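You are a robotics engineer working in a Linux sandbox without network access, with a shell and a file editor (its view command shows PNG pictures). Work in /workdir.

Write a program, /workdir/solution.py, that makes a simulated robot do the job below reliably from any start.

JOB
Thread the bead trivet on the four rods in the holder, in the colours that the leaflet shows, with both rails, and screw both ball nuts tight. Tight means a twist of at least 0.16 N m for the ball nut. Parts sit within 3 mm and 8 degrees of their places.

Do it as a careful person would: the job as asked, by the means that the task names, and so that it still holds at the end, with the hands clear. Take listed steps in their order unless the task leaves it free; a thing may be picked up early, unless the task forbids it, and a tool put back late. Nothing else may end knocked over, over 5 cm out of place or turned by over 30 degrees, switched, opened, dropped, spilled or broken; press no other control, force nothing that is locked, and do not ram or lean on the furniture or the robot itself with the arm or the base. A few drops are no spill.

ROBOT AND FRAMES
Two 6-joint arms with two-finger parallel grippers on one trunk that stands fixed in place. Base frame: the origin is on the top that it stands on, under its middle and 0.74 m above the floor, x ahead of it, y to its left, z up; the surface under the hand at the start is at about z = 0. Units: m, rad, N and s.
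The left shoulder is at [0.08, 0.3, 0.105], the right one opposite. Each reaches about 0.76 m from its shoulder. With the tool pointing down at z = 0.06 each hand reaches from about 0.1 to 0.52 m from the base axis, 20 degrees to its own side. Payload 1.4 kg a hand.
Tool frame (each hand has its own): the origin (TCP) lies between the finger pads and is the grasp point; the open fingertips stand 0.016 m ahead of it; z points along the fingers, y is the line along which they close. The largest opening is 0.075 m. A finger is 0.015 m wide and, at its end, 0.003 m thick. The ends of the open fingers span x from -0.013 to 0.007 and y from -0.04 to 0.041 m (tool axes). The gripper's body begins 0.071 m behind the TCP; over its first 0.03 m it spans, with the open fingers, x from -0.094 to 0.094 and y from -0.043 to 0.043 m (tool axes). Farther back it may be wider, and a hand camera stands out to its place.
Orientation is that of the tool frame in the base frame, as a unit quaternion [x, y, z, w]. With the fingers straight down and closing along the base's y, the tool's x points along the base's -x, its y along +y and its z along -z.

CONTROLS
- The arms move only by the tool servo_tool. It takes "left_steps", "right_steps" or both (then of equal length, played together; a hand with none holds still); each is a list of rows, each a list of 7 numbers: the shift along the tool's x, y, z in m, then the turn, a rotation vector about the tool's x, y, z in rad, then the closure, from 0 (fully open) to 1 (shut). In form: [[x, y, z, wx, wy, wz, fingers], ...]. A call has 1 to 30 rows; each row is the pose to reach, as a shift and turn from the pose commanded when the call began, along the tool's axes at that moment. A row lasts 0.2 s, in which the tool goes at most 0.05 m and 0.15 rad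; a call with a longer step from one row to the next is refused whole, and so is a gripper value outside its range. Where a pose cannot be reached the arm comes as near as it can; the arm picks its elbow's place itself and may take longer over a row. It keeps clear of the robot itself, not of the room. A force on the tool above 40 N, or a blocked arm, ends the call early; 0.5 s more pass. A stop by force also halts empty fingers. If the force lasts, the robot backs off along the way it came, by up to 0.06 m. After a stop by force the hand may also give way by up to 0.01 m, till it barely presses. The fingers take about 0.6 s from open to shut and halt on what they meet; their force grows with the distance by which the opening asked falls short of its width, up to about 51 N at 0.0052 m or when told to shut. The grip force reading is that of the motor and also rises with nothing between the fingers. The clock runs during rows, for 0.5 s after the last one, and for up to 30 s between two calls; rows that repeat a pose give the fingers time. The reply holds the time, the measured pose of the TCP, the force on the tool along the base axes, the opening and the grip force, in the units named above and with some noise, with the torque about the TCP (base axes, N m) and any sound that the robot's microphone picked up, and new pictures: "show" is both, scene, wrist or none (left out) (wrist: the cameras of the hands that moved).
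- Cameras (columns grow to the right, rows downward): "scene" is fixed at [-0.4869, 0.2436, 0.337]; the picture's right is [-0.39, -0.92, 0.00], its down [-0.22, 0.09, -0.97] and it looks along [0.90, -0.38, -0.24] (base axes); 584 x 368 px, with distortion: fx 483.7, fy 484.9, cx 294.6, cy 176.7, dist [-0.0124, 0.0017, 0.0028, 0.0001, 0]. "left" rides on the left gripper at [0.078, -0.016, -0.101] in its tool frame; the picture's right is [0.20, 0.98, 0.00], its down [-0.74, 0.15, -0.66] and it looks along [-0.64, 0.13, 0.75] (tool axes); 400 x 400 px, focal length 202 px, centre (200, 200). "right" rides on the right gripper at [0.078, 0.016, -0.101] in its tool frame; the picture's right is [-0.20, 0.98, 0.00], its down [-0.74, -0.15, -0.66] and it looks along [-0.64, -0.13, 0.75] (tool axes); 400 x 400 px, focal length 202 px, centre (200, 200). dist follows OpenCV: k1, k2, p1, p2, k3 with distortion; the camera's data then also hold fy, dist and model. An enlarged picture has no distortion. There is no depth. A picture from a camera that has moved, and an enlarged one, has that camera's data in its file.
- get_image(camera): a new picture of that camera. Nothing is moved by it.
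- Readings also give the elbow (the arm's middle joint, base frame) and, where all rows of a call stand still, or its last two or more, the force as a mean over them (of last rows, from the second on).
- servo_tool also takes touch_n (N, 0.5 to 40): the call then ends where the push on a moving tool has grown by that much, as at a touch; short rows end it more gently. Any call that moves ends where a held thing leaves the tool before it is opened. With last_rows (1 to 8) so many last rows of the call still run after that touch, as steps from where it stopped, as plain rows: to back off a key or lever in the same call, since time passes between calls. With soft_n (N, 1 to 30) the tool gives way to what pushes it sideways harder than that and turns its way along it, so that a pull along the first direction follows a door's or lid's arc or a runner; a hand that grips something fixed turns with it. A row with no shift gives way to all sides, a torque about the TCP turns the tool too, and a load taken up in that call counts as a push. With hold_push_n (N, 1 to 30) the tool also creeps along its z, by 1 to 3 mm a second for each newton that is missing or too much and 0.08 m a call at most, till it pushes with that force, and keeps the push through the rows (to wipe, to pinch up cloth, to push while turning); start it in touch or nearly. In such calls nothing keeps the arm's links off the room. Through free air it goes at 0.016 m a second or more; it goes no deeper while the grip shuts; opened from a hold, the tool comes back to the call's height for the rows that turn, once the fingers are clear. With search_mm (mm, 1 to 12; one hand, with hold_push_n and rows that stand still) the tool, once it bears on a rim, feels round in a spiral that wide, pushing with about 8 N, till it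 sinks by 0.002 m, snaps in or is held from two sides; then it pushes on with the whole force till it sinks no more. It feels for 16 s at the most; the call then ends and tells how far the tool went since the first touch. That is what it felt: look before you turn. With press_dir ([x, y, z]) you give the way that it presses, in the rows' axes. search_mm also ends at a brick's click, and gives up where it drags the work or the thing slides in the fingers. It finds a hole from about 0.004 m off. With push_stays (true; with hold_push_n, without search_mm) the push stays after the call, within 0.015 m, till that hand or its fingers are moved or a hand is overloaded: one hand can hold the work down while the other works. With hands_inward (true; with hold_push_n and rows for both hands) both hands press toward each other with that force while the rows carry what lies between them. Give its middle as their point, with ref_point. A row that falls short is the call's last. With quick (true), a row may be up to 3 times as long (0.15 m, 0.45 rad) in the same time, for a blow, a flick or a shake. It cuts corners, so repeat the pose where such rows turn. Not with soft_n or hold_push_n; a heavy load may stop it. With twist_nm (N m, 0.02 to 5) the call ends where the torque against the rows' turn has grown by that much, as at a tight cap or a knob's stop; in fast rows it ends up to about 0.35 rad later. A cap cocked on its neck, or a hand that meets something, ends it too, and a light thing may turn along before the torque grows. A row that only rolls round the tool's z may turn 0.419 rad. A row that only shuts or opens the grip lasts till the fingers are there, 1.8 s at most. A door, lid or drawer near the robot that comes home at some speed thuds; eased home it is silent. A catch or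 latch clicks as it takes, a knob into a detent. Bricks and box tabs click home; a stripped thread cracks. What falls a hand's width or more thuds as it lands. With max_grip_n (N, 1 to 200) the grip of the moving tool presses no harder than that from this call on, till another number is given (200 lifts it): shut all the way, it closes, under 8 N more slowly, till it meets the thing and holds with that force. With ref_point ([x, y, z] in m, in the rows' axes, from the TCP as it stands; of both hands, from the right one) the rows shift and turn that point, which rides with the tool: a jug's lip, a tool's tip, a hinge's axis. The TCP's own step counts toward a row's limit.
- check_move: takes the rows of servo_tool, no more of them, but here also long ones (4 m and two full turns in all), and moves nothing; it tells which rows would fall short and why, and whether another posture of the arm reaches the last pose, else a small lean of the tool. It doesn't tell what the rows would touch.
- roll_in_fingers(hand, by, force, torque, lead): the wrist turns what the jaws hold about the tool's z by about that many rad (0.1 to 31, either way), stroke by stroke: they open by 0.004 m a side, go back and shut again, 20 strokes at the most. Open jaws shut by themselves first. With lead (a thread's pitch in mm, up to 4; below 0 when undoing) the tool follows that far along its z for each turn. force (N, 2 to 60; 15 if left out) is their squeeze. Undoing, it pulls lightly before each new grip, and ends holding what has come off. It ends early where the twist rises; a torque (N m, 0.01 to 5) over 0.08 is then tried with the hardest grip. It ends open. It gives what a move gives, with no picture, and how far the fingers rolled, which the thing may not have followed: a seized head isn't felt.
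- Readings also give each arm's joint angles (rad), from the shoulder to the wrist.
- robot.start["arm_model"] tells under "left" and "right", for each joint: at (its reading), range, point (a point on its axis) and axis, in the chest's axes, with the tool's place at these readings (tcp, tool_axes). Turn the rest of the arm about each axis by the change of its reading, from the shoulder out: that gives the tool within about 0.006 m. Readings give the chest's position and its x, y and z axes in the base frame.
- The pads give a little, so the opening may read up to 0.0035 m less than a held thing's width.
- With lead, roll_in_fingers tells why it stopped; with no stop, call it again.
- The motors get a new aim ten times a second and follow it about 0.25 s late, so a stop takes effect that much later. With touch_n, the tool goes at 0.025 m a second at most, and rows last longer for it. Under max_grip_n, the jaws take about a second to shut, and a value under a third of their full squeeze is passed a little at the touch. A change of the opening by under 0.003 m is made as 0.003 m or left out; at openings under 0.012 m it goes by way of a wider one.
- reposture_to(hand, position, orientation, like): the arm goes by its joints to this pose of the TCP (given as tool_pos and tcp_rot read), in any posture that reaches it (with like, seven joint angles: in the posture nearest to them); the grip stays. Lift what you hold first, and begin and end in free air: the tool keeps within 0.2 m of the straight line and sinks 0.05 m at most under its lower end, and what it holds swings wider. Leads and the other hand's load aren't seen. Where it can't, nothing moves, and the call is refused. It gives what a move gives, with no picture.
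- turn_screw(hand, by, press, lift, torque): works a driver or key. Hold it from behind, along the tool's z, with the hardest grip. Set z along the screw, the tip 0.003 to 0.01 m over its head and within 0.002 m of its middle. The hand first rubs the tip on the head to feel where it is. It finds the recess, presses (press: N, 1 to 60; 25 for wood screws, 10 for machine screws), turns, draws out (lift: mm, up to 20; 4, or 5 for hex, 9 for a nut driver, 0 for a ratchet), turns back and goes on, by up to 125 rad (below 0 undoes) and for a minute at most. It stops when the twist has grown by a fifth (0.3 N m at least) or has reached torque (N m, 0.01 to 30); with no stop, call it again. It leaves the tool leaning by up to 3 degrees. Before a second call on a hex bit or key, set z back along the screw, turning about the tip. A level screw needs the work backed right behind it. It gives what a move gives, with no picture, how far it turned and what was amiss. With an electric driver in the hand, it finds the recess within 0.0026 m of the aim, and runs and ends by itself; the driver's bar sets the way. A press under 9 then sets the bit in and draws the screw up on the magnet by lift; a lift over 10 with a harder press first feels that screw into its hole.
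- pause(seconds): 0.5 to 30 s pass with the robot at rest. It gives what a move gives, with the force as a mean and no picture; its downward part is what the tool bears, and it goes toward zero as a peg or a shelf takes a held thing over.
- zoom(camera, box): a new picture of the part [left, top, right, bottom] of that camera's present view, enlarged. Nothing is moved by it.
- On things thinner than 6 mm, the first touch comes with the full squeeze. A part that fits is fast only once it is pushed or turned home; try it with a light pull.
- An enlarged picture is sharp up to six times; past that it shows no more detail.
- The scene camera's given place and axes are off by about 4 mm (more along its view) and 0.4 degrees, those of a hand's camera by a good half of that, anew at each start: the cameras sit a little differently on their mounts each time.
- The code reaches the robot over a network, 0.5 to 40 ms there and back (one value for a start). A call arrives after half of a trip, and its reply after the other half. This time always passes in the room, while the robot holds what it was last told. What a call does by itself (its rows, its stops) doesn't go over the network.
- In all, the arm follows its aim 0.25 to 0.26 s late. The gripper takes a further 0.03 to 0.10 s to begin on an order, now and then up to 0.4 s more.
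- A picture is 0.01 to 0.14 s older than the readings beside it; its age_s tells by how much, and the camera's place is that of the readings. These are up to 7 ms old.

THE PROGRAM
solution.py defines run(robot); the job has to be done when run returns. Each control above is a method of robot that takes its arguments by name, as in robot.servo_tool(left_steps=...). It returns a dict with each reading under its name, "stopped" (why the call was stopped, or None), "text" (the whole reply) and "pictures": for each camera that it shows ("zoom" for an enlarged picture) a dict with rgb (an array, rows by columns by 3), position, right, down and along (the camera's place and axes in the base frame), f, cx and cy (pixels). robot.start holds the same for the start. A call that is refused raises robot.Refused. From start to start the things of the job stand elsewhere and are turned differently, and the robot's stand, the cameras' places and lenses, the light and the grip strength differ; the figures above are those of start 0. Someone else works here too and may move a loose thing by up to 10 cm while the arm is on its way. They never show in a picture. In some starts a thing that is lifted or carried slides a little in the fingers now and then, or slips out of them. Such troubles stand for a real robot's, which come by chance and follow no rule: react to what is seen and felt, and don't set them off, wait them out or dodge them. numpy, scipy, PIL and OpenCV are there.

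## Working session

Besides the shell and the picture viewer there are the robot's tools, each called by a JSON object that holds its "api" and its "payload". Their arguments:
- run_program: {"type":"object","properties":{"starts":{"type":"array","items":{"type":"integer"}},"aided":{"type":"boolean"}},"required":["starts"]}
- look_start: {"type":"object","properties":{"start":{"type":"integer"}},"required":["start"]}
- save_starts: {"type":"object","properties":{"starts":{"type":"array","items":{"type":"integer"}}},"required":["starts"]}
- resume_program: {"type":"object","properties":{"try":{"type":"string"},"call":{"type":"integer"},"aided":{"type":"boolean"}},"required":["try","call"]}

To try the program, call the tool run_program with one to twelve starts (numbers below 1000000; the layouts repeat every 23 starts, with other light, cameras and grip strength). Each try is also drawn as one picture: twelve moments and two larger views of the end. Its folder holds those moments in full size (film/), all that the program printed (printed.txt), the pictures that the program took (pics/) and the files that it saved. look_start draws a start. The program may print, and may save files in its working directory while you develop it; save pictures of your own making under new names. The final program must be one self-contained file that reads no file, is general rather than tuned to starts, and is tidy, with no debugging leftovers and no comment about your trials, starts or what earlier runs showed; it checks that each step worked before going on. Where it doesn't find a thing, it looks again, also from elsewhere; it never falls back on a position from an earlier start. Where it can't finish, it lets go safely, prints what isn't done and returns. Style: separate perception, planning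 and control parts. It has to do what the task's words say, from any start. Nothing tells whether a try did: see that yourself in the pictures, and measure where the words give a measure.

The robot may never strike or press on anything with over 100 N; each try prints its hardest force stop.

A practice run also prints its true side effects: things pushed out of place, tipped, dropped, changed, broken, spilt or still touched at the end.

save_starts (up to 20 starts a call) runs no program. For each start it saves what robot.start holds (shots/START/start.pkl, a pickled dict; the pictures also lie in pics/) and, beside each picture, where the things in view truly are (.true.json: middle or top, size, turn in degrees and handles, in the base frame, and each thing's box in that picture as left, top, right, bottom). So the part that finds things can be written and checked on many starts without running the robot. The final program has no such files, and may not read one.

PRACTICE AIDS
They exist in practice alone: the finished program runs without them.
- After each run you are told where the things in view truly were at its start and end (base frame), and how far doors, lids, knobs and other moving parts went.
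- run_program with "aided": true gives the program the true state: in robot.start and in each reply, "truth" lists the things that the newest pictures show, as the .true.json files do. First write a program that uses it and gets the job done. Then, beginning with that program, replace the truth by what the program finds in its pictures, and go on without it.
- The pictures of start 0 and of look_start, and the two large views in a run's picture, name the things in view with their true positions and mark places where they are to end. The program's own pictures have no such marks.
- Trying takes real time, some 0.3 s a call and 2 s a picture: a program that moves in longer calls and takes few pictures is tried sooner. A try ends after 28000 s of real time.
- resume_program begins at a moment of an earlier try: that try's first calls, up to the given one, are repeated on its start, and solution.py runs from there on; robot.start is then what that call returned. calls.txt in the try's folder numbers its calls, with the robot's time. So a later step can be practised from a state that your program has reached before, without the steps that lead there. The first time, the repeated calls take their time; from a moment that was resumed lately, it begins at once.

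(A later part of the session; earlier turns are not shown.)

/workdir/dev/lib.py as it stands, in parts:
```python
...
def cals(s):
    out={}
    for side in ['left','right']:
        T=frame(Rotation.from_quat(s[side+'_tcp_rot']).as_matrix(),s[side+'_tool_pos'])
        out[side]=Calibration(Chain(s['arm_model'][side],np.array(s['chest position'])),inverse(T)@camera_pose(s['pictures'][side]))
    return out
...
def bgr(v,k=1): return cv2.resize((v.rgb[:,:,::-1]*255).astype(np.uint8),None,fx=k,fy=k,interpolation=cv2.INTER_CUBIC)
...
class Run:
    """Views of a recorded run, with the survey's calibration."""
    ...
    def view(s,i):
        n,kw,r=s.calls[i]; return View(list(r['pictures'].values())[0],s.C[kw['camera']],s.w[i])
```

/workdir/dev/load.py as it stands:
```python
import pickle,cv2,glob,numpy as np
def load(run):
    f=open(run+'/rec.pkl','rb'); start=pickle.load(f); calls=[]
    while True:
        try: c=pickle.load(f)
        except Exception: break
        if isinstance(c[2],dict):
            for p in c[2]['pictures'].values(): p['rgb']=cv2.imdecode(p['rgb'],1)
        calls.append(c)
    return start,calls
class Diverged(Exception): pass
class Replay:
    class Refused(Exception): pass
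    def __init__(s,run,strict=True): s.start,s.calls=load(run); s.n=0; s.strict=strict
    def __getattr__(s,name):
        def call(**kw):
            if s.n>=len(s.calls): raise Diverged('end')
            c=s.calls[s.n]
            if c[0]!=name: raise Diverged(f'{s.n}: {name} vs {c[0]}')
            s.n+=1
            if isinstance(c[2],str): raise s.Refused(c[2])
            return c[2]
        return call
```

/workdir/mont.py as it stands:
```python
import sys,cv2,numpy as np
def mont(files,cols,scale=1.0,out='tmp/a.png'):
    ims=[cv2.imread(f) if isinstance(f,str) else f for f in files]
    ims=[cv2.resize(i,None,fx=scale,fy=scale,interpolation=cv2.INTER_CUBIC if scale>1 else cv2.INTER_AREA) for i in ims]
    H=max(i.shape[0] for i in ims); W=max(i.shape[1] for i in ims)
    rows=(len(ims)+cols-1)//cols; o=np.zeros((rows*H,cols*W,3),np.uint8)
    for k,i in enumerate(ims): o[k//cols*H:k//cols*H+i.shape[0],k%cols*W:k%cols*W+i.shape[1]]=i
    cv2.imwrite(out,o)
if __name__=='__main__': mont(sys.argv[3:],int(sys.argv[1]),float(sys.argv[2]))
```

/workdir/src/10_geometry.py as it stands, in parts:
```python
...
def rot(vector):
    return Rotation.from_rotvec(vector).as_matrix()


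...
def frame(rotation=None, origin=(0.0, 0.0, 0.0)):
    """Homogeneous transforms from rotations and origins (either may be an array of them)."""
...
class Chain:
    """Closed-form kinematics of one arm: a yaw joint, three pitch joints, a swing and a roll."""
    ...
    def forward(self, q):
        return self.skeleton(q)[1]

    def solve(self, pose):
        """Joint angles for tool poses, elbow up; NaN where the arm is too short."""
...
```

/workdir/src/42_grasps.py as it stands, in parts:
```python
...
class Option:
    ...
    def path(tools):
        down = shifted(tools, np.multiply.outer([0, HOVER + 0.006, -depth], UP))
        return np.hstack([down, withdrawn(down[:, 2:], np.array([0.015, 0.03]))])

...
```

View /workdir/tmp/a.png

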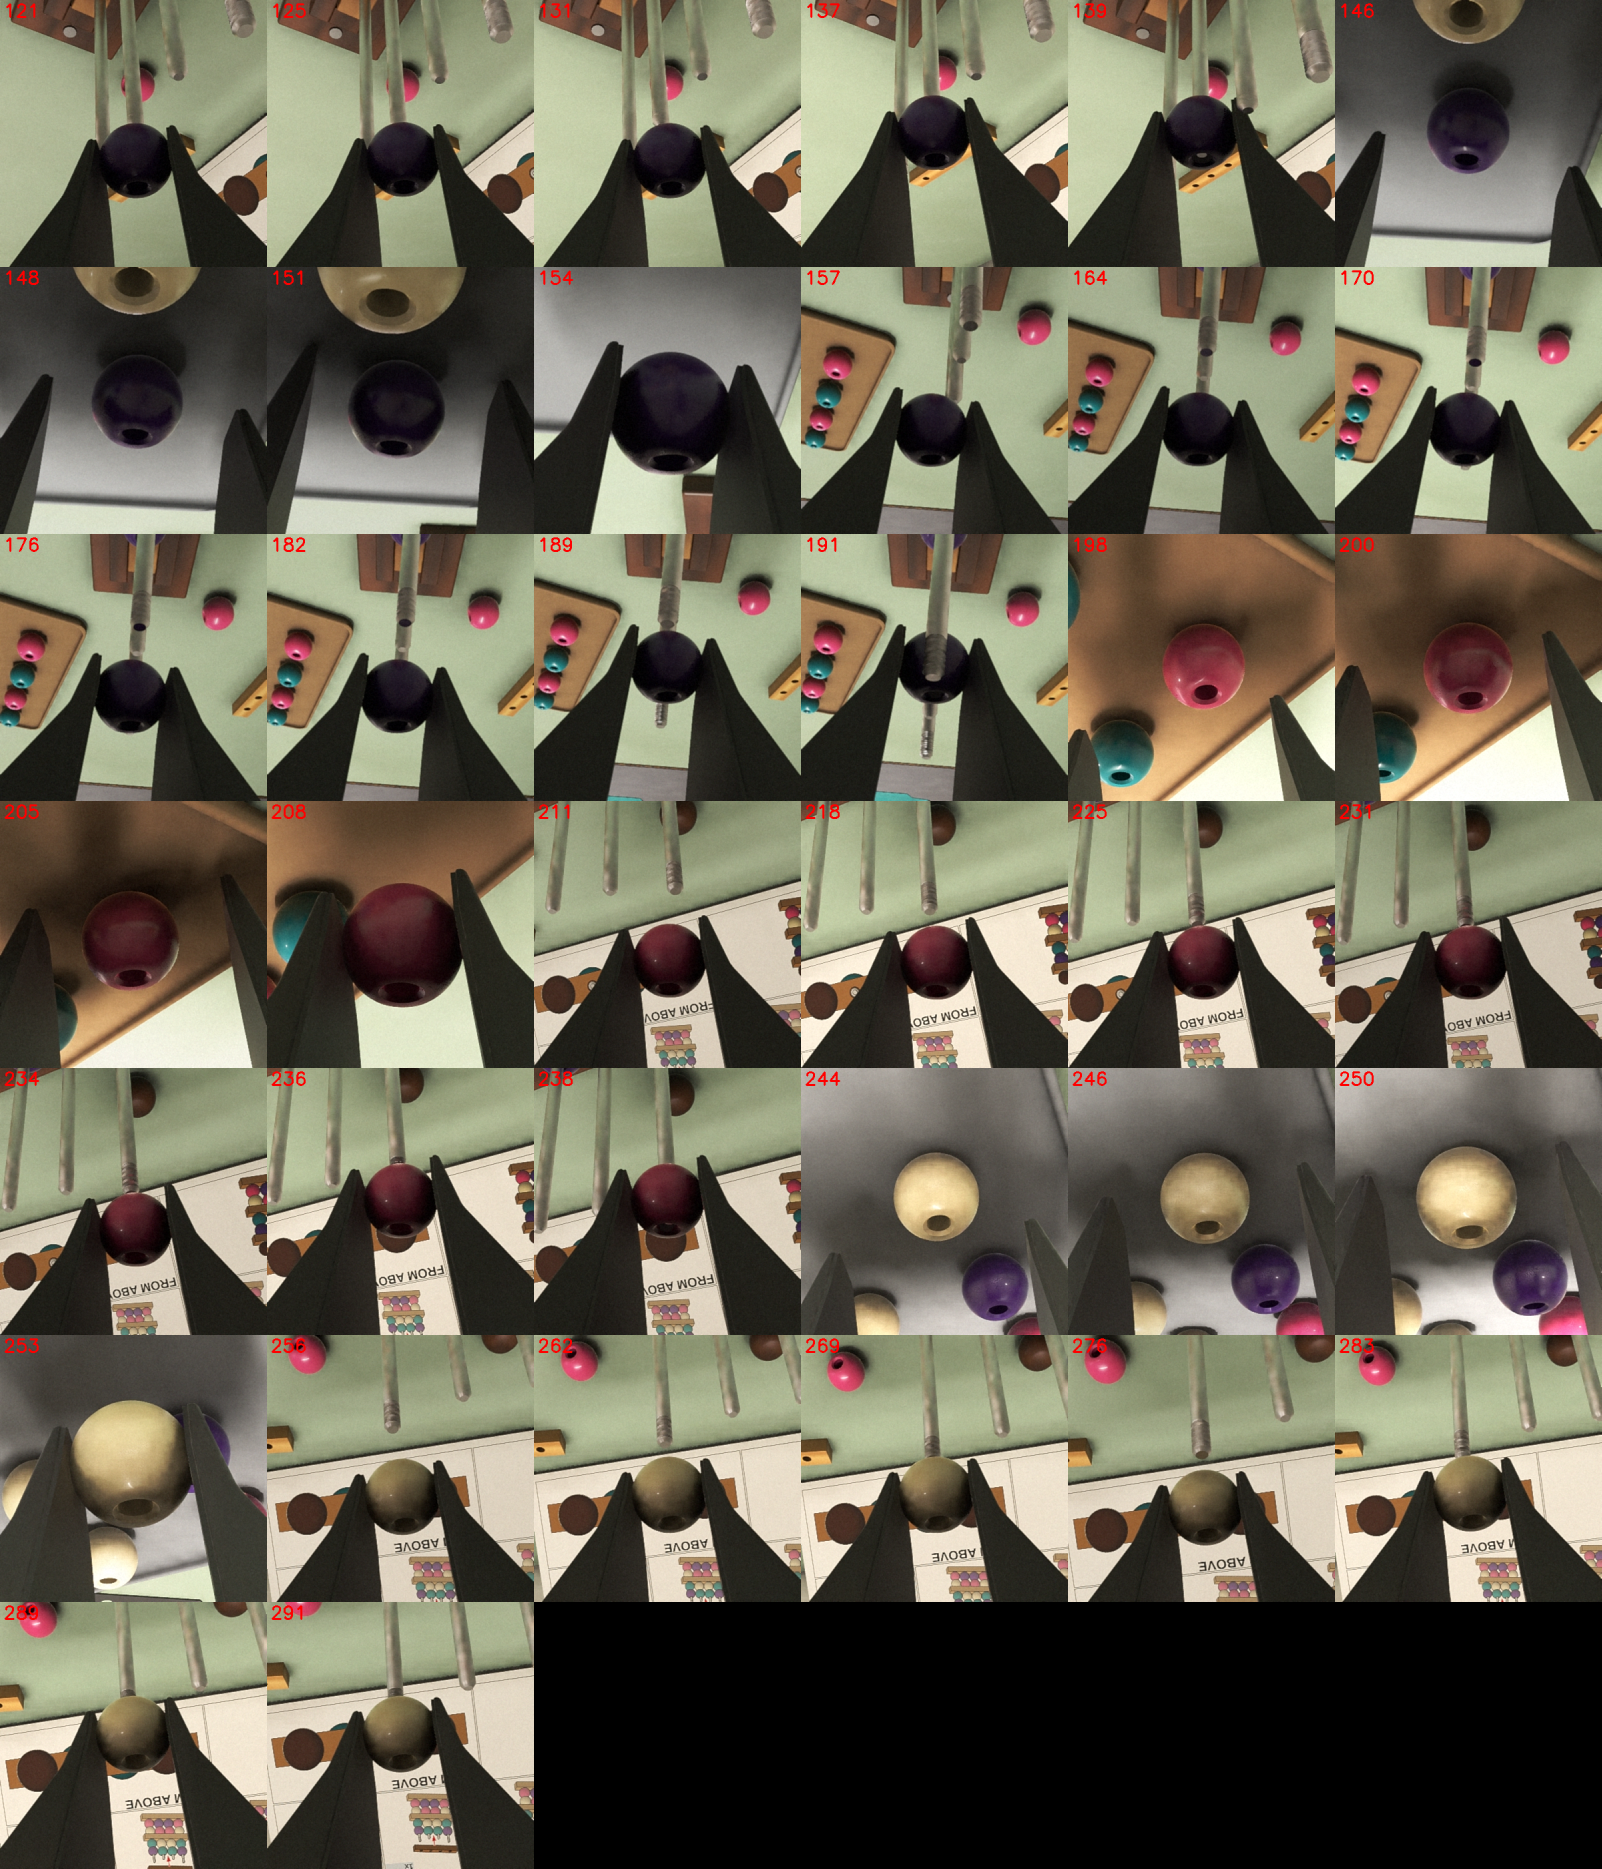

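```bash
cd /workdir && export PYTHONPATH=$PYTHONPATH:/workdir && cat > tmp/s1.py <<'E'
import sys; sys.path.insert(0,'dev')
from lib import *
s,calls=load('runs/011_start0'); C=cals(s)
def q_of(r,side): return C[side].chain.solve(frame(Rotation.from_quat(r[side+'_tcp_rot']).as_matrix(),r[side+'_tool_pos']))
cmd={};q={}
for i,(n,kw,r) in enumerate(calls):
    if n=='reposture_to': side=kw['hand']; cmd[side]=frame(Rotation.from_quat(kw['orientation']).as_matrix(),kw['position']); q[side]=q_of(r,side)
    if n=='servo_tool':
        side='left' if 'left_steps' in kw else 'right'; row=np.array(kw[side+'_steps'][-1]); ch=C[side].chain
        old=ch.solve(cmd[side]); cmd[side]=cmd[side]@frame(rot(row[3:6]),row[:3]); c=ch.solve(cmd[side]); new=q_of(r,side)
        if 55<i<136 or 208<i<236:
            f=lambda a:' '.join('%6.1f'%x for x in a*1e3)
            if abs(new-q[side]).max()<.06: print(i,len(kw[side+'_steps']),'pull',f(c-q[side]),'| moved',f(new-q[side]),'| lag',f(c-new))
        q[side]=new
print(calls[60][2]['text'])
E
python3 tmp/s1.py
```

```text
58 4 pull   -7.5   -0.0    0.0   22.3   -0.0   -0.0 | moved    0.1    1.6   -3.9   12.7    1.0    0.1 | lag   -7.7   -1.6    3.9    9.7   -1.0   -0.1
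59 4 pull  -10.8   20.3    0.0   -0.0  -12.1  -13.2 | moved   -5.2    0.8    1.4   -1.7   -2.0   -4.8 | lag   -5.6   19.5   -1.4    1.7  -10.1   -8.4
60 4 pull    6.4   -0.0    0.0   -0.0   -0.0    0.0 | moved    5.1   -2.6    2.5   -2.5    1.6    2.2 | lag    1.3    2.6   -2.5    2.5   -1.6   -2.2
61 4 pull   -7.5   19.4    0.0   -0.0  -11.6    0.0 | moved   -4.4    0.9    0.4    0.9   -1.0    0.3 | lag   -3.2   18.5   -0.4   -0.9  -10.5   -0.3
64 4 pull    1.4  -27.6   62.0  -46.2    0.5    1.3 | moved    2.2   -4.3   52.3  -37.6    1.5    0.1 | lag   -0.8  -23.3    9.7   -8.6   -1.0    1.1
65 4 pull    0.0  -34.0    0.0  -18.6  -10.9   12.0 | moved   -1.0   -4.6   -2.3    0.6   -1.3    1.5 | lag    1.0  -29.4    2.3  -19.2   -9.7   10.5
66 4 pull   -0.0  -34.3    0.0  -23.4   -0.0    0.0 | moved   -1.1  -17.9    3.0  -13.8    0.6    0.1 | lag    1.1  -16.3   -3.0   -9.6   -0.6   -0.1
67 4 pull    4.2   25.8    0.0   17.5   -0.0    0.0 | moved    3.1    5.2    1.3    7.7   -0.9   -0.6 | lag    1.1   20.6   -1.3    9.8    0.9    0.6
68 4 pull   -5.9   25.0    0.0  -13.7   -0.0   -0.0 | moved   -4.3    6.5    3.1   -3.2    0.5   -0.2 | lag   -1.6   18.5   -3.1  -10.5   -0.5    0.2
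71 4 pull    3.5   -0.0    0.0  -17.2   -0.0   -0.0 | moved    2.6    0.3   -2.6   -4.2   -0.8    0.5 | lag    0.9   -0.3    2.6  -13.0    0.8   -0.5
72 4 pull   -4.8   -0.0    0.0   -0.0    0.0    0.0 | moved   -3.1   -0.6    0.3   -1.2   -0.4   -0.3 | lag   -1.7    0.6   -0.3    1.2    0.4    0.3
73 4 pull    2.9   -0.0    0.0   11.4    0.0    0.0 | moved    3.3    1.4   -2.0    6.5    2.2    0.6 | lag   -0.4   -1.4    2.0    4.9   -2.2   -0.6
74 4 pull   -3.6   -0.0    0.0  -15.4    0.0    0.0 | moved   -2.9   -1.7    2.2   -2.4   -2.8   -2.2 | lag   -0.7    1.7   -2.2  -13.0    2.8    2.2
77 4 pull    3.1   -0.0    0.0  -16.9    0.0    0.0 | moved    2.8    1.0   -1.9   -3.7    1.3    2.0 | lag    0.3   -1.0    1.9  -13.3   -1.3   -2.0
78 4 pull    0.0   -0.0    0.0    9.5    0.0    0.0 | moved   -0.4   -0.6    1.1   -0.4    0.4    2.1 | lag    0.4    0.6   -1.1    9.9   -0.4   -2.1
81 4 pull    8.7   37.2  -31.6  -21.0    2.6   17.4 | moved    2.6   17.5  -15.3  -15.7   -0.5    8.5 | lag    6.2   19.7  -16.3   -5.3    3.2    9.0
82 4 pull    9.2    0.0    0.0   18.2    0.0    0.0 | moved    5.5   -0.8    2.5    2.1    1.0    1.3 | lag    3.7    0.8   -2.5   16.1   -1.0   -1.3
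83 4 pull   -3.8    0.0    0.0   21.6    0.0    0.0 | moved   -2.7    0.5    0.8   17.5   -1.0   -2.1 | lag   -1.1   -0.5   -0.8    4.1    1.0    2.1
84 4 pull    0.0   -0.0    0.0  -25.0    0.0    0.0 | moved    0.1   -0.4    0.5  -16.4    1.6   -0.8 | lag   -0.1    0.4   -0.5   -8.6   -1.6    0.8
85 4 pull    3.5   -0.0   -0.0   12.1    0.0    0.0 | moved    0.9   -0.8    1.4   -0.7    0.4    0.8 | lag    2.6    0.8   -1.4   12.8   -0.4   -0.8
86 4 pull    0.0   56.5    0.0    0.0    0.0    0.0 | moved   -0.9   48.1    2.5   -1.5   -1.4    0.3 | lag    0.9    8.4   -2.5    1.5    1.4   -0.3
90 3 pull    0.0   -0.0   -0.0    0.0    0.0    0.0 | moved    0.6    2.8   -3.2    2.5   -0.4   -1.4 | lag   -0.6   -2.8    3.2   -2.5    0.4    1.4
99 4 pull   10.3  -27.6   -0.0  -34.8  -14.3   16.8 | moved    9.2  -16.5    0.3  -30.2   -4.1   10.4 | lag    1.1  -11.1   -0.3   -4.6  -10.2    6.4
100 4 pull   -6.8   20.3   -0.0   18.9    0.0  -15.8 | moved   -4.3    4.3   -0.1    2.0   -0.3   -6.1 | lag   -2.5   16.0    0.1   16.9    0.3   -9.7
101 4 pull   -3.6    0.0   -0.0   26.7    0.0    0.0 | moved   -0.1   -0.6   -0.8   15.2   -0.0   -1.0 | lag   -3.5    0.6    0.8   11.5    0.0    1.0
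103 3 pull    0.0    0.0   -0.0    0.0    0.0    0.0 | moved   -0.7    0.3   -0.3    0.1   -0.3   -0.6 | lag    0.7   -0.3    0.3   -0.1    0.3    0.6
109 4 pull   11.8   27.3   -0.0   13.6   15.0   24.7 | moved    8.1   14.5   -0.3    6.0    3.7   17.8 | lag    3.7   12.7    0.3    7.6   11.3    6.9
110 4 pull    5.2  -24.2   -0.0  -12.6  -11.5  -16.8 | moved    0.3   -8.1   -0.6   -7.0   -7.7   -8.3 | lag    4.9  -16.1    0.6   -5.6   -3.7   -8.5
111 4 pull   -3.5    0.0   -0.0   13.1    0.0    0.0 | moved   -4.6    1.9   -0.4    0.8   -0.4   -0.2 | lag    1.1   -1.9    0.4   12.3    0.4    0.2
112 4 pull    5.2    0.0   -0.0   15.3   -0.0    0.0 | moved    1.8   -0.2    0.6   -0.0    0.6    1.7 | lag    3.4    0.2   -0.6   15.3   -0.6   -1.7
115 4 pull    8.1  -23.9   54.1  -32.9    1.6   13.5 | moved    3.3   -6.8   44.2  -23.3    1.8    6.4 | lag    4.9  -17.1    9.9   -9.5   -0.2    7.1
116 4 pull    7.1  -23.9   -0.0  -21.4    0.0  -10.6 | moved    0.7   -5.3   -1.1  -12.8   -1.1   -3.1 | lag    6.4  -18.7    1.1   -8.6    1.1   -7.6
117 4 pull    7.8    0.0   -0.0   12.0    0.0    0.0 | moved    1.2    1.5   -0.2    4.9    1.0    1.5 | lag    6.6   -1.5    0.2    7.1   -1.0   -1.5
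118 4 pull    0.0    0.0   -0.0  -10.1   -0.0   -0.0 | moved   -2.6   -0.7    1.3   -0.9   -0.5   -0.5 | lag    2.6    0.7   -1.3   -9.2    0.5    0.5
119 4 pull    5.4    0.0   -0.0  -11.9   -0.0    0.0 | moved    1.7    0.3   -0.8    0.6    0.2   -0.4 | lag    3.7   -0.3    0.8  -12.5   -0.2    0.4
122 4 pull   11.0  -24.7   -0.0   11.9   13.5   14.3 | moved    9.7   -0.9   -1.3    3.4    6.2    8.9 | lag    1.2  -23.8    1.3    8.4    7.3    5.4
123 4 pull   -4.1  -29.5   -0.0    0.0  -11.8  -10.7 | moved   -1.9   -2.5   -1.4    1.1   -3.8   -1.5 | lag   -2.2  -27.0    1.4   -1.1   -8.0   -9.2
126 4 pull   -6.9    0.0   -0.0  -12.3   -0.0   -0.0 | moved   -2.7    0.8    3.3   -3.0    1.3    1.3 | lag   -4.2   -0.8   -3.3   -9.3   -1.3   -1.3
127 4 pull   -5.8    0.0   -0.0  -13.2   -0.0   -0.0 | moved   -1.4    0.1   -0.5    0.1   -0.5   -1.4 | lag   -4.3   -0.1    0.5  -13.2    0.5    1.4
128 4 pull   -0.0    0.0   -0.0  -16.9   -0.0   -0.0 | moved    2.7    0.6   -0.9   -8.3    2.6    1.4 | lag   -2.7   -0.6    0.9   -8.6   -2.6   -1.4
129 4 pull   -4.7    0.0   -0.0   14.3   -0.0   -0.0 | moved   -2.4   -0.4    0.1    2.0   -1.9   -0.0 | lag   -2.2    0.4   -0.1   12.3    1.9    0.0
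132 4 pull   -4.1    0.0   -0.0   20.2   -0.0   -0.0 | moved   -0.7   -2.3    4.2    4.9   -0.9   -1.9 | lag   -3.3    2.3   -4.2   15.2    0.9    1.9
133 4 pull   -4.4    0.0   -0.0   -9.7   -0.0    0.0 | moved    0.8    1.8   -3.3   -2.7    1.0    0.1 | lag   -5.1   -1.8    3.3   -6.9   -1.0   -0.1
134 4 pull   -6.5    0.0   -0.0   16.8   -0.0   -0.0 | moved   -0.7    1.2   -1.6   13.7    0.4    2.6 | lag   -5.8   -1.2    1.6    3.1   -0.4   -2.6
135 4 pull   -0.0    0.0   -0.0  -15.0   -0.0   -0.0 | moved    2.3    0.2    0.1   -1.6    1.6   -0.2 | lag   -2.3   -0.2   -0.1  -13.3   -1.6    0.2
212 4 pull   18.3  -39.5   54.5  -21.8   15.4   22.2 | moved   14.8  -21.6   46.5  -10.8    6.1   12.5 | lag    3.4  -17.9    7.9  -10.9    9.3    9.7
213 4 pull    4.9  -25.5   -0.0  -27.4    0.0   12.5 | moved    2.1   -8.0    2.2  -17.9   -0.5    6.5 | lag    2.8  -17.4   -2.2   -9.5    0.5    6.0
214 4 pull   -3.7    0.0   -0.0  -10.9   -0.0   -0.0 | moved   -5.0    0.9    1.5   -4.9   -2.5   -2.0 | lag    1.4   -0.9   -1.5   -6.0    2.5    2.0
215 4 pull    5.0    0.0   -0.0   16.0   -0.0   -0.0 | moved    4.4    0.4   -1.5   11.9    0.4    0.6 | lag    0.7   -0.4    1.5    4.1   -0.4   -0.6
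216 4 pull   -3.2    0.0   -0.0  -14.9    0.0   -0.0 | moved   -3.6   -0.8    1.6   -9.1    0.9   -0.0 | lag    0.4    0.8   -1.6   -5.8   -0.9    0.0
219 4 pull   -2.0  -26.2   52.5  -32.5   -0.7   -1.8 | moved    0.5   -8.1   45.8  -24.1    0.7    1.2 | lag   -2.5  -18.1    6.8   -8.5   -1.4   -3.0
220 4 pull   -5.0  -26.5   -0.0  -23.6   -9.4   -9.8 | moved   -0.8   -7.1   -2.1   -9.2   -1.0   -2.1 | lag   -4.1  -19.4    2.1  -14.5   -8.4   -7.7
221 4 pull   -5.6    0.0   -0.0  -18.6   -0.0   -0.0 | moved   -1.0   -2.8    5.5  -13.8    0.5    0.1 | lag   -4.6    2.8   -5.5   -4.8   -0.5   -0.1
222 4 pull    0.0    0.0   -0.0   14.0   -0.0   -0.0 | moved    1.5    1.9   -2.6    3.7    1.7    1.7 | lag   -1.5   -1.9    2.6   10.3   -1.7   -1.7
223 4 pull   -2.8    0.0   -0.0   13.7    0.0   -0.0 | moved   -0.7   -0.3    0.7   -0.5   -0.3   -0.6 | lag   -2.1    0.3   -0.7   14.1    0.3    0.6
226 4 pull   -4.1    0.0   -0.0   17.5    0.0   -0.0 | moved   -0.4   -0.2   -0.9   10.2    0.2    0.4 | lag   -3.8    0.2    0.9    7.3   -0.2   -0.4
227 4 pull   -5.3    0.0   -0.0  -13.9    0.0   -0.0 | moved   -1.0    0.4   -0.4    0.0   -0.4   -1.0 | lag   -4.2   -0.4    0.4  -13.9    0.4    1.0
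228 4 pull    0.0    0.0   -0.0  -19.6   -0.0   -0.0 | moved    1.1    1.5   -1.4   -4.9    0.3    0.4 | lag   -1.1   -1.5    1.4  -14.7   -0.3   -0.4
229 4 pull   -3.2    0.0   -0.0    0.0    0.0   -0.0 | moved   -0.7   -0.3    0.7   -0.5   -0.3   -0.6 | lag   -2.6    0.3   -0.7    0.5    0.3    0.6
232 4 pull   -4.1    0.0   -0.0    0.0    0.0   -0.0 | moved   -0.8   -0.0    0.4   -0.4   -0.4   -0.8 | lag   -3.3    0.0   -0.4    0.4    0.4    0.8
235 4 pull   -0.0   44.5   -0.0    0.0   -0.0   -0.0 | moved    0.6   27.3    4.7   -2.7    0.1    0.9 | lag   -0.6   17.1   -4.7    2.7   -0.1   -0.9
t: 79.6
left_tool_pos: [0.228, 0.2973, 0.1868]
left_tcp_rot: [0.005, 0.991, -0.002, 0.132]
left_force: [0.1, -0.5, 0.3]
left_mean force: [0.11, 0.16, -0.15]
left_wrist_torque: [0.06, 0.03, 0.04]
left_width: 0.0749
left_grip_force: 0.0
left_joint angles: [0.016, -0.429, 0.0, 1.897, 1.408, 1.571, 0.003]
left_elbow: [-0.0302, 0.3009, 0.3451]
right_tool_pos: [0.3946, -0.1199, 0.1851]
right_tcp_rot: [-0.357, 0.911, 0.075, 0.19]
right_force: [-0.2, 0.5, 0.6]
right_mean force: [0.42, 0.4, 0.53]
right_wrist_torque: [0.03, 0.0, -0.03]
right_width: 0.0238
right_grip_force: 24.0
right_joint angles: [0.475, 0.236, 0.0, 1.328, 1.182, 1.461, -0.251]
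right_elbow: [0.1329, -0.2632, 0.3621]
right joints allow a turn about the tool's z of: [2.443, -1.745]
chest position: [0.0, -0.0001, 0.105]
chest axes: [[1.0, 0.0, 0.0], [0.0, 1.0, 0.0], [0.0, 0.0, 1.0]]
```

```bash
cd /workdir && export PYTHONPATH=$PYTHONPATH:/workdir && cat exp/base.py | head -80; cat exp/e3.py; for r in runs/00[4-8]*; do echo $r $(ls $r/pics | wc -l); done
```

```text
import numpy as np, cv2, pickle
from scipy.spatial.transform import Rotation as Rot
np.set_printoptions(precision=4,suppress=True,linewidth=160)
def rodr(a,t):
    K=np.array([[0,-a[2],a[1]],[a[2],0,-a[0]],[-a[1],a[0],0]])
    return np.eye(3)+np.sin(t)*K+(1-np.cos(t))*K@K
J=[0,1,3,4,5,6]
class Arm:
    def __init__(s,m,chest=(0,0,0.105)):
        s.at=np.array(m['at'])[J]; s.rng=np.array(m['range'])[J]
        s.pt=np.array(m['point'])[J]+chest; a=np.array(m['axis'])[J]; s.ax=a/np.linalg.norm(a,axis=1)[:,None]
        s.tcp=np.array(m['tcp'])+chest; s.R=Rot.from_matrix(np.array(m['tool_axes']).T).as_matrix()
    def fk(s,q,full=False):
        R=np.eye(3); t=np.zeros(3); P=[];A=[]
        for i in range(6):
            P.append(R@s.pt[i]+t); A.append(R@s.ax[i])
            Ri=rodr(s.ax[i],q[i]-s.at[i]); t=R@(s.pt[i]-Ri@s.pt[i])+t; R=R@Ri
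        p=R@s.tcp+t; Rt=R@s.R
        if full: return p,Rt,np.array(P),np.array(A)
        return p,Rt
    def ik(s,p,R,q0=None,it=60):
        q=s.at.copy() if q0 is None else np.array(q0,float)
        for k in range(it):
            pp,RR,P,A=s.fk(q,True)
            e=np.r_[p-pp,0.2*Rot.from_matrix(R@RR.T).as_rotvec()]
            if np.linalg.norm(e)<1e-5: break
            Jm=np.vstack([np.cross(A,pp-P).T,0.2*A.T])
            dq=np.linalg.solve(Jm.T@Jm+1e-5*np.eye(6),Jm.T@e)
            q=q+dq*min(1,0.4/np.abs(dq).max())
        return q,np.linalg.norm(e),np.min(np.minimum(q-s.rng[:,0],s.rng[:,1]-q))
def ori(yaw,tilt,side=0):
    return rodr([0,0,1],np.radians(yaw))@rodr([0,1,0],-np.radians(tilt))@rodr([1,0,0],np.radians(side))@np.diag([-1,1,-1.])
LOG=[]
def dump(): pickle.dump(LOG,open('log.pkl','wb'))
class Hand:
    def __init__(s,robot,side):
        s.r=robot; s.side=side; s.arm=Arm(robot.start['arm_model'][side]); s.upd(robot.start); s.sync(); s.g=0. if s.w>0.07 else 1.
    def sync(s): s.pc=s.p.copy(); s.Rc=s.R.copy()
    def upd(s,r):
        k=s.side+'_'
        s.p=np.array(r[k+'tool_pos']); s.R=Rot.from_quat(r[k+'tcp_rot']).as_matrix(); s.q=np.array(r[k+'joint angles'])[J]
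        s.f=np.array(r[k+'force']); s.tq=np.array(r[k+'wrist_torque']); s.w=r[k+'width']; s.gf=r[k+'grip_force']; s.last=r
    def rows(s,poses,**kw):
        for i in range(0,len(poses),30):
            ps=poses[i:i+30]
            rows=[[float(x) for x in np.r_[s.Rc.T@(p-s.pc),Rot.from_matrix(s.Rc.T@R).as_rotvec(),g]] for p,R,g in ps]
            r=s.r.servo_tool(**{s.side+'_steps':rows},**kw)
            s.pc,s.Rc,s.g=ps[-1]; s.upd(r)
            LOG.append(('move',s.side,s.pc,s.Rc,s.g,{k:v for k,v in r.items() if k!='pictures'}))
            if r['stopped']: print('STOP',r['stopped']); s.sync(); break
        return r
    def line(s,p,R=None,g=None,v=0.04,w=0.12,hold=0,**kw):
        R=s.Rc if R is None else R; g=s.g if g is None else g; p=np.array(p,float)
        rv=Rot.from_matrix(s.Rc.T@R).as_rotvec()
        n=max(1,int(np.ceil(max(np.linalg.norm(p-s.pc)/v,np.linalg.norm(rv)/w))))
        return s.rows([(s.pc+(p-s.pc)*t,s.Rc@Rot.from_rotvec(rv*t).as_matrix(),g) for t in list(np.arange(1,n+1)/n)+[1]*hold],**kw)
    def show(s,tag=''):
        print(tag,'p',s.p,'err mm',(s.p-s.pc)*1e3,'rot err deg',np.degrees(Rot.from_matrix(s.R@s.Rc.T).as_rotvec()).round(2),'f',s.f,'tq',s.tq,'w',s.w,s.gf)
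    def pic(s,name,box=None,cam=None):
        cam=cam or s.side
        r=s.r.zoom(camera=cam,box=box) if box is not None else s.r.get_image(camera=cam)
        p=r['pictures']['zoom' if box is not None else cam]
        LOG.append(('pic',cam,name,p,s.p,s.R,s.q,s.w,r.get('truth')))
        cv2.imwrite(name+'.png',p['rgb'][:,:,::-1]); return p
def run(robot):
    h=Hand(robot,'right'); l=Hand(robot,'left')
    def at(H,r,az,z,yaw,tilt,side=0,g=None):
        b=np.array([0.06,0.3 if H.side=='left' else -0.3,0])
        p=b+[r*np.cos(np.radians(az)),r*np.sin(np.radians(az)),z]
        R=ori(yaw,tilt,side)
        q,e,m=H.arm.ik(p,R,H.q)
        if e>1e-3 or m<0: print('skip',r,az,z,yaw,tilt,side,q); return False
        H.line(p,R,g=g,hold=1); return True
    def zz(H,name,X,size):
        p=H.pic(name)
        d=np.array(X)-p['position']; u=d@p['right']/(d@p['along'])*p['f']+200; v=d@p['down']/(d@p['along'])*p['f']+200
        u=np.clip(u,size/2,400-size/2); v=np.clip(v,size/2,400-size/2)
        H.pic(name+'z',[int(u-size/2),int(v-size/2),int(u+size/2),int(v+size/2)])
    C=[0.345,-0.085,0.05]
    at(l,0.2,0,0.17,0,10); at(h,0.2,0,0.2,0,20)
    at(h,0.3,38,0.2,38,25); zz(h,'h0',C,190)
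    at(h,0.3,42,0.19,0,20); zz(h,'h1',C,190)
    at(h,0.3,25,0.19,70,20); zz(h,'h2',C,190)
    at(h,0.2,25,0.2,25,20)
    at(h,0.3,0,0.12,0,15); at(h,0.38,7,0.07,7,15); zz(h,'rail',[0.42,-0.25,0.01],170)
    at(h,0.5,-3,0.06,-3,25); zz(h,'nut',[0.585,-0.34,0.01],100)
    at(h,0.3,0,0.15,0,20); at(h,0.2,0,0.2,0,20)
    at(l,0.2,-40,0.2,-40,20)
    at(l,0.4,-55,0.2,-50,30); zz(l,'h3',C,190)
    at(l,0.25,-55,0.2,-50,30); zz(l,'h4',C,120)
    at(l,0.25,-25,0.2,-15,30); l.pic('leaf0')
    at(l,0.18,-60,0.2,-90,40)
    at(h,0.28,52,0.17,0,0,g=0.66); zz(l,'g0',h.p+[0,0,0.06],200)
    LOG.append(('pose','g0',h.p,h.R,h.w))
    at(h,0.28,52,0.17,90,0,g=0.66); zz(l,'g1',h.p+[0,0,0.06],200)
    LOG.append(('pose','g1',h.p,h.R,h.w))
    at(h,0.28,52,0.17,90,0,g=0.0); zz(l,'g2',h.p+[0,0,0.06],200)
    LOG.append(('pose','g2',h.p,h.R,h.w))
    dump()
runs/004_start14 16
runs/005_start14 94
runs/006_start14 48
runs/007_start16 16
runs/008_start16 6
runs/008_start7 6
```

```bash
cd /workdir && export PYTHONPATH=$PYTHONPATH:/workdir && cat > tmp/s2.py <<'E'
import sys; sys.path.insert(0,'dev')
from lib import *
R=Run('runs/011_start0')
ims=[]
for i in (56,113,210,295):
    v=R.view(i); ims.append(bgr(v,4)[0:800,300:1400])
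mont(ims,2,.8)
E
python3 tmp/s2.py
```

```text
Traceback (most recent call last):
  File "/workdir/tmp/s2.py", line 6, in <module>
    v=R.view(i); ims.append(bgr(v,4)[0:800,300:1400])
  File "/workdir/dev/lib.py", line 69, in view
    n,kw,r=s.calls[i]; return View(list(r['pictures'].values())[0],s.C[kw['camera']],s.w[i])
                                   ~~~~~~~~~~~~~~~~~~~~~~~~~~~~^^^
IndexError: list index out of range
```

View /workdir/tmp/a.png

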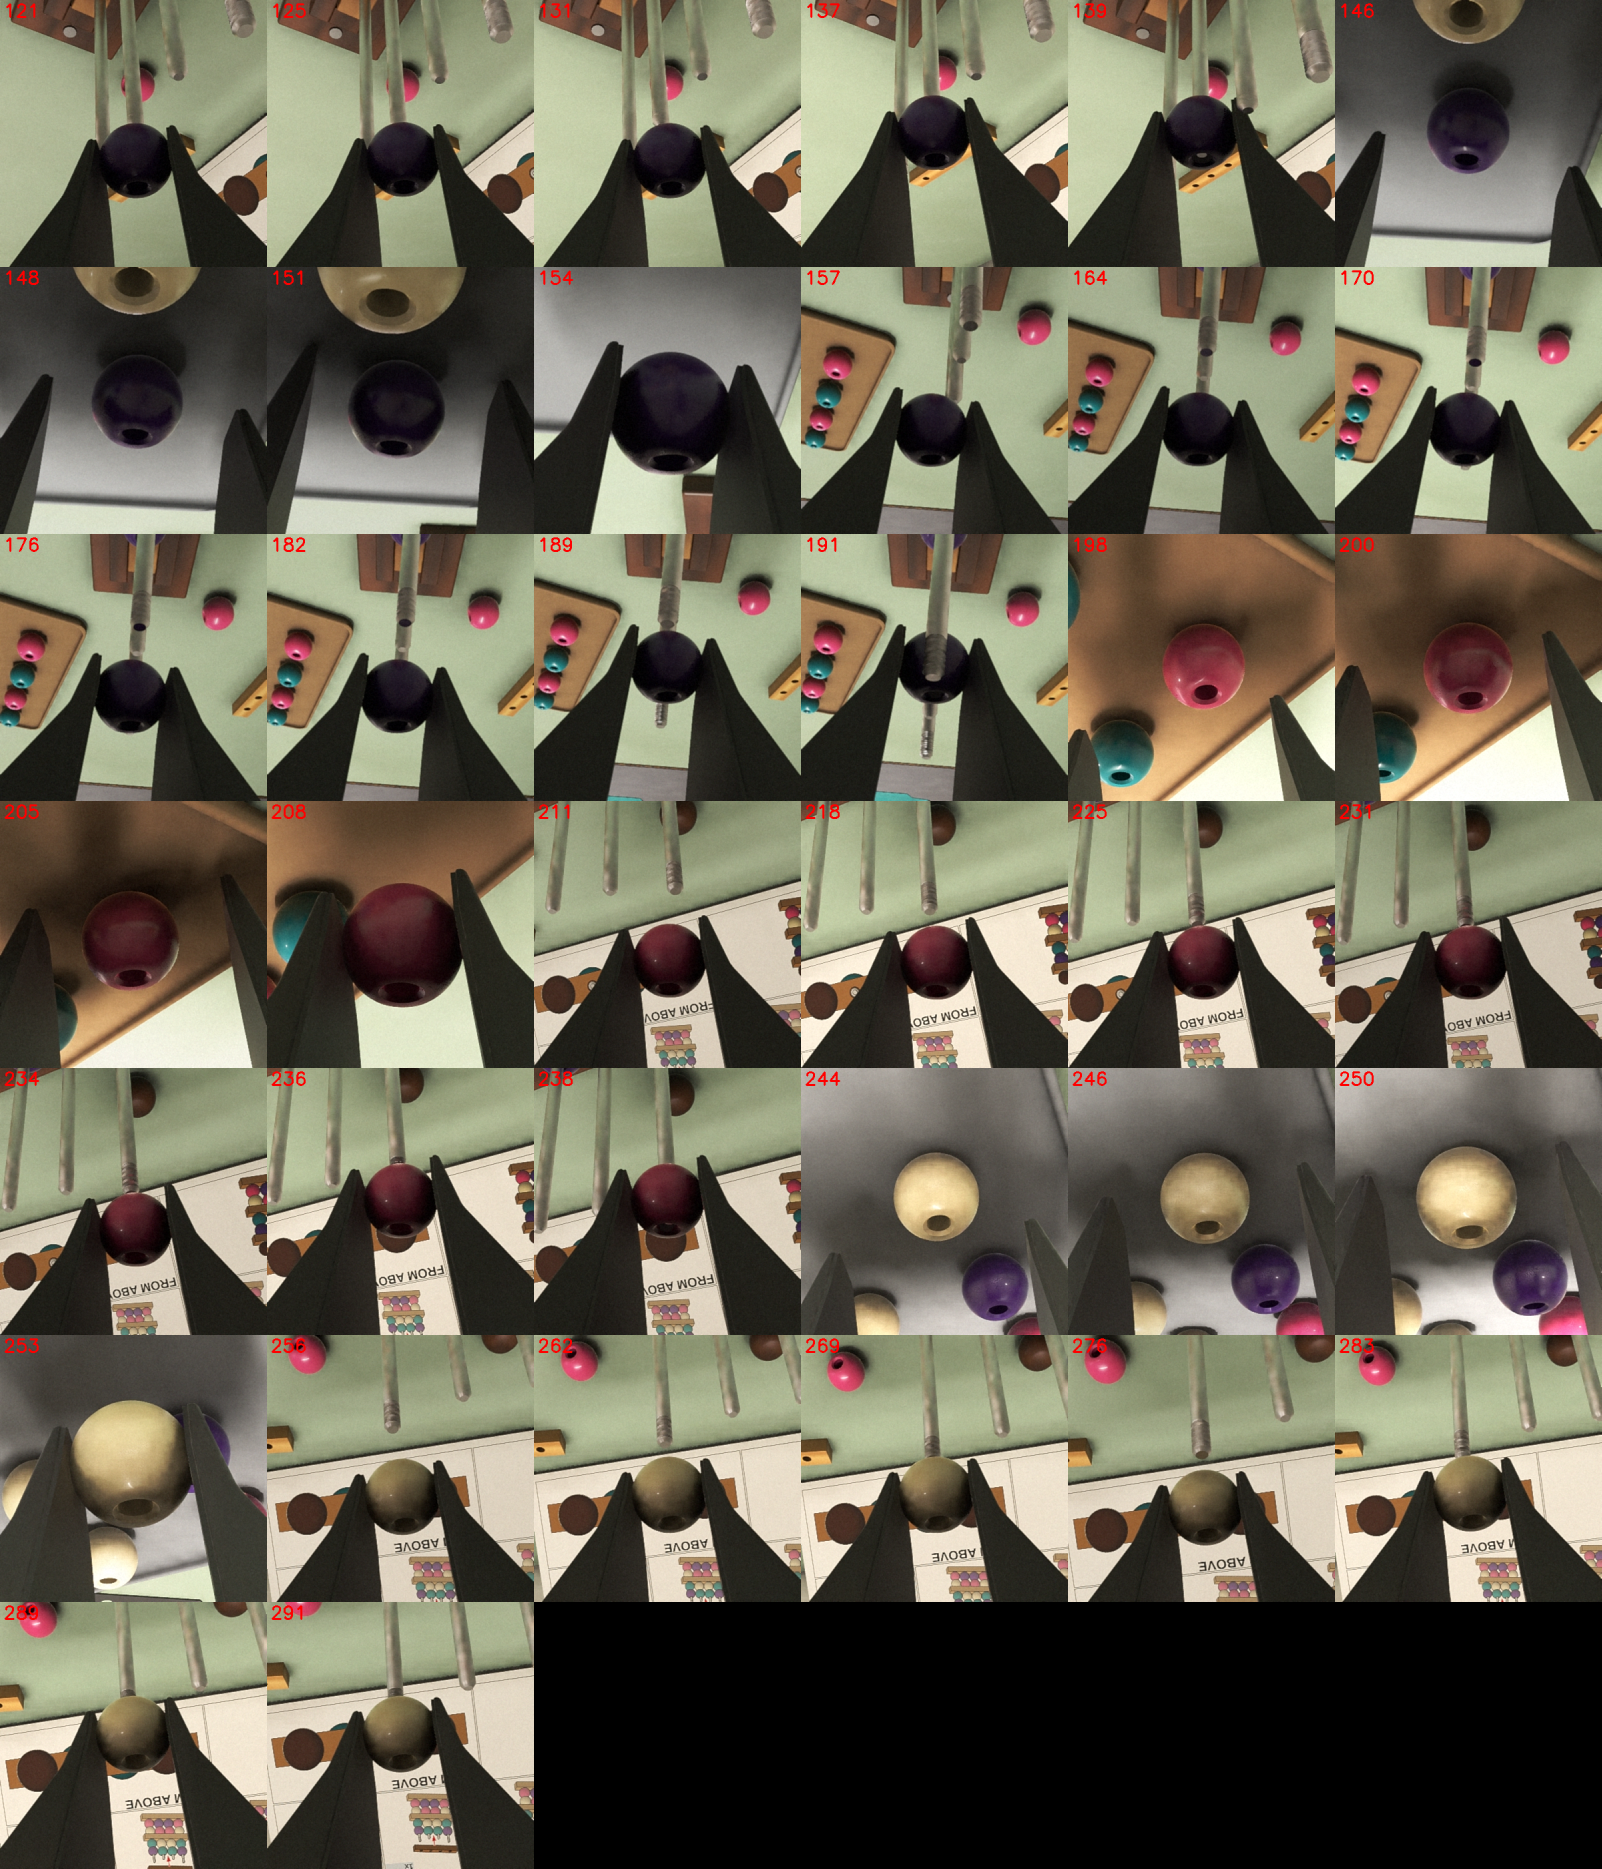

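```bash
cd /workdir && export PYTHONPATH=$PYTHONPATH:/workdir && sed -i '1a import os\nif os.path.exists("/workdir/tmp/a.png"): os.remove("/workdir/tmp/a.png")' dev/lib.py && cat > tmp/s2.py <<'E'
import sys; sys.path.insert(0,'dev')
from lib import *
R=Run('runs/011_start0')
D=[];E=[];F=[]
for i in R.w:
    n,kw,r=R.calls[i]; p=R.calls[i-1][2]; side=kw['camera']
    if R.calls[i-1][0]=='servo_tool':
        ch=R.C[side].chain
        q=R.view(i).joints; qr=np.array(p[side+'_joint angles'])[Chain.JOINTS]
        T=frame(Rotation.from_quat(p[side+'_tcp_rot']).as_matrix(),p[side+'_tool_pos'])
        if side=='right': D.append(qr-q);E.append(ch.solve(T)-q);F.append(ch.forward(q)[:3,3]-T[:3,3])
for X in D,E,F: print(np.mean(X,0)*1e3,np.std(X,0)*1e3)
print(np.array(D)[::5]*1e3)
E
python3 tmp/s2.py
```

```text
[ 0.0205  0.5793 -1.3242  1.7061  1.0518  1.2958] [1.1128 1.9197 2.3426 1.0751 1.1832 0.984 ]
[ 0.289   1.1283 -1.6754  1.7672  1.0635  1.6102] [1.1356 2.0037 2.693  1.4058 1.3752 1.2283]
[-0.075   0.1802 -0.0255] [0.4197 0.3309 0.187 ]
[[-1.1511  3.813  -2.9895 -0.8132  1.0867  0.8218]
 [-0.8652  3.06   -1.4716 -0.5797  1.0082  0.8371]
 [ 0.4192  0.6082 -1.4546  0.4106  2.4955  1.8493]
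 [ 0.7693 -0.076  -1.4384  1.703   1.4105  1.0923]
 [ 1.4863 -2.4167  1.9865  2.2333  1.6213  1.8492]
 [-1.3462  2.138  -2.5638 -0.0978 -0.1368  0.1017]
 [-0.7494  1.8511 -4.0187  1.5669 -0.8394  0.0594]
 [ 0.7703 -0.621  -2.2499  2.8654  1.105   0.2623]
 [-1.3347  2.3875 -3.56    1.6406  1.1648  1.5673]
 [ 2.6619 -4.1873  2.2078  0.8484  3.5571  2.5803]
 [ 0.1603  0.6719 -0.2262  2.9341  0.7017  1.4402]]
```

```bash
cd /workdir && export PYTHONPATH=$PYTHONPATH:/workdir && cat > tmp/s2.py <<'E'
import sys; sys.path.insert(0,'dev')
from lib import *
R=Run('runs/011_start0')
D=[];E=[];F=[]
for i,(n,kw,p) in enumerate(R.calls):
    if n=='servo_tool' and 'right_steps' in kw:
        side='right'; ch=R.C[side].chain; qr=np.array(p[side+'_joint angles'])[Chain.JOINTS]
        T=frame(Rotation.from_quat(p[side+'_tcp_rot']).as_matrix(),p[side+'_tool_pos'])
        D.append(qr-ch.solve(T)); F.append(ch.forward(qr)[:3,3]-T[:3,3])
    if n=='servo_tool' and 'right_steps' in kw and 45<i<135:
        side='left'; ch=R.C[side].chain; E.append(np.r_[p[side+'_joint angles'],p[side+'_tool_pos'],p[side+'_tcp_rot']])
for X in D,E,F: print(np.mean(X,0)*1e3,np.std(X,0)*1e3)
for i in (56,62,69,75,79,210,217):
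    print(i,R.view(i).joints*1e3,(R.view(i+1).joints-R.view(i).joints)*1e3,(R.view(i+1).pose-R.view(i).pose)[:3,3]*1e3, np.array(R.calls[i-1][2]['right_joint angles'])[Chain.JOINTS]*1e3)
print(R.calls[56][2]['text'])
print({k:v for k,v in R.calls[57][2]['pictures']['zoom'].items() if k!='rgb'})
E
python3 tmp/s2.py
```

```text
[-0.2488 -0.4876  0.4412  0.0146 -0.0228 -0.1942] [0.8855 1.072  1.4439 1.3266 1.0994 1.0652]
[  14.1724 -430.4828    0.     1898.     1407.8448 1569.6552    2.5345  227.9534  297.4759  186.6207    5.2931  991.       -1.9828  132.431 ] [0.5613 0.8758 0.     1.     0.6644 0.9387 0.4988 0.0499 0.0857 0.1256 0.4552 0.     0.1302 0.4952]
[-0.0403 -0.1407  0.0267] [0.2437 0.2482 0.3051]
56 [ 474.5808  235.3918 1329.4546 1170.5894 1460.5045 -249.8493] [ 0.1202 -0.3454  0.4427 -0.0712  0.0319  0.1269] [-0.0997 -0.0022  0.0002] [ 475.  236. 1328. 1171. 1463. -248.]
62 [ 470.0263  235.3472 1331.5304 1177.669  1458.3619 -252.2619] [-0.011   0.0026 -0.0021 -0.0001  0.0103  0.0298] [-0.0003  0.0001  0.    ] [ 469.  236. 1330. 1180. 1459. -251.]
69 [ 468.6782  220.6809 1386.9739 1134.1158 1459.0775 -251.0607] [-0.0083  0.0271 -0.0244  0.0365 -0.0187  0.0079] [0.0002 0.0001 0.0004] [ 469.  222. 1386. 1136. 1461. -250.]
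75 [ 469.7601  219.5021 1386.6283 1131.1258 1460.2085 -249.8905] [0. 0. 0. 0. 0. 0.] [0. 0. 0.] [ 469.  222. 1384. 1134. 1461. -250.]
79 [ 471.2071  220.2874 1385.5557 1127.4742 1459.6276 -249.7712] [0. 0. 0. 0. 0. 0.] [0. 0. 0.] [ 471.  222. 1384. 1129. 1461. -248.]
210 [ 708.0246  168.9649 1406.3143 1147.2774 1606.4988  138.1141] [ 0.0049  0.0459 -0.0409  0.0611 -0.0006 -0.011 ] [0.0004 0.0002 0.0009] [ 707.  169. 1405. 1150. 1607.  140.]
217 [ 720.2297  141.621  1454.2499 1118.1346 1609.895   154.7377] [0. 0. 0. 0. 0. 0.] [0. 0. 0.] [ 721.  141. 1452. 1121. 1611.  155.]
taken
{'position': array([ 0.3024, -0.1825,  0.2451]), 'right': array([-0.5289,  0.8446,  0.083 ]), 'down': array([0.4039, 0.1644, 0.9   ]), 'along': array([ 0.7464,  0.5095, -0.4281]), 'f': 603.8, 'cx': 206.0, 'cy': 288.1, 'age_s': 0.037}
```

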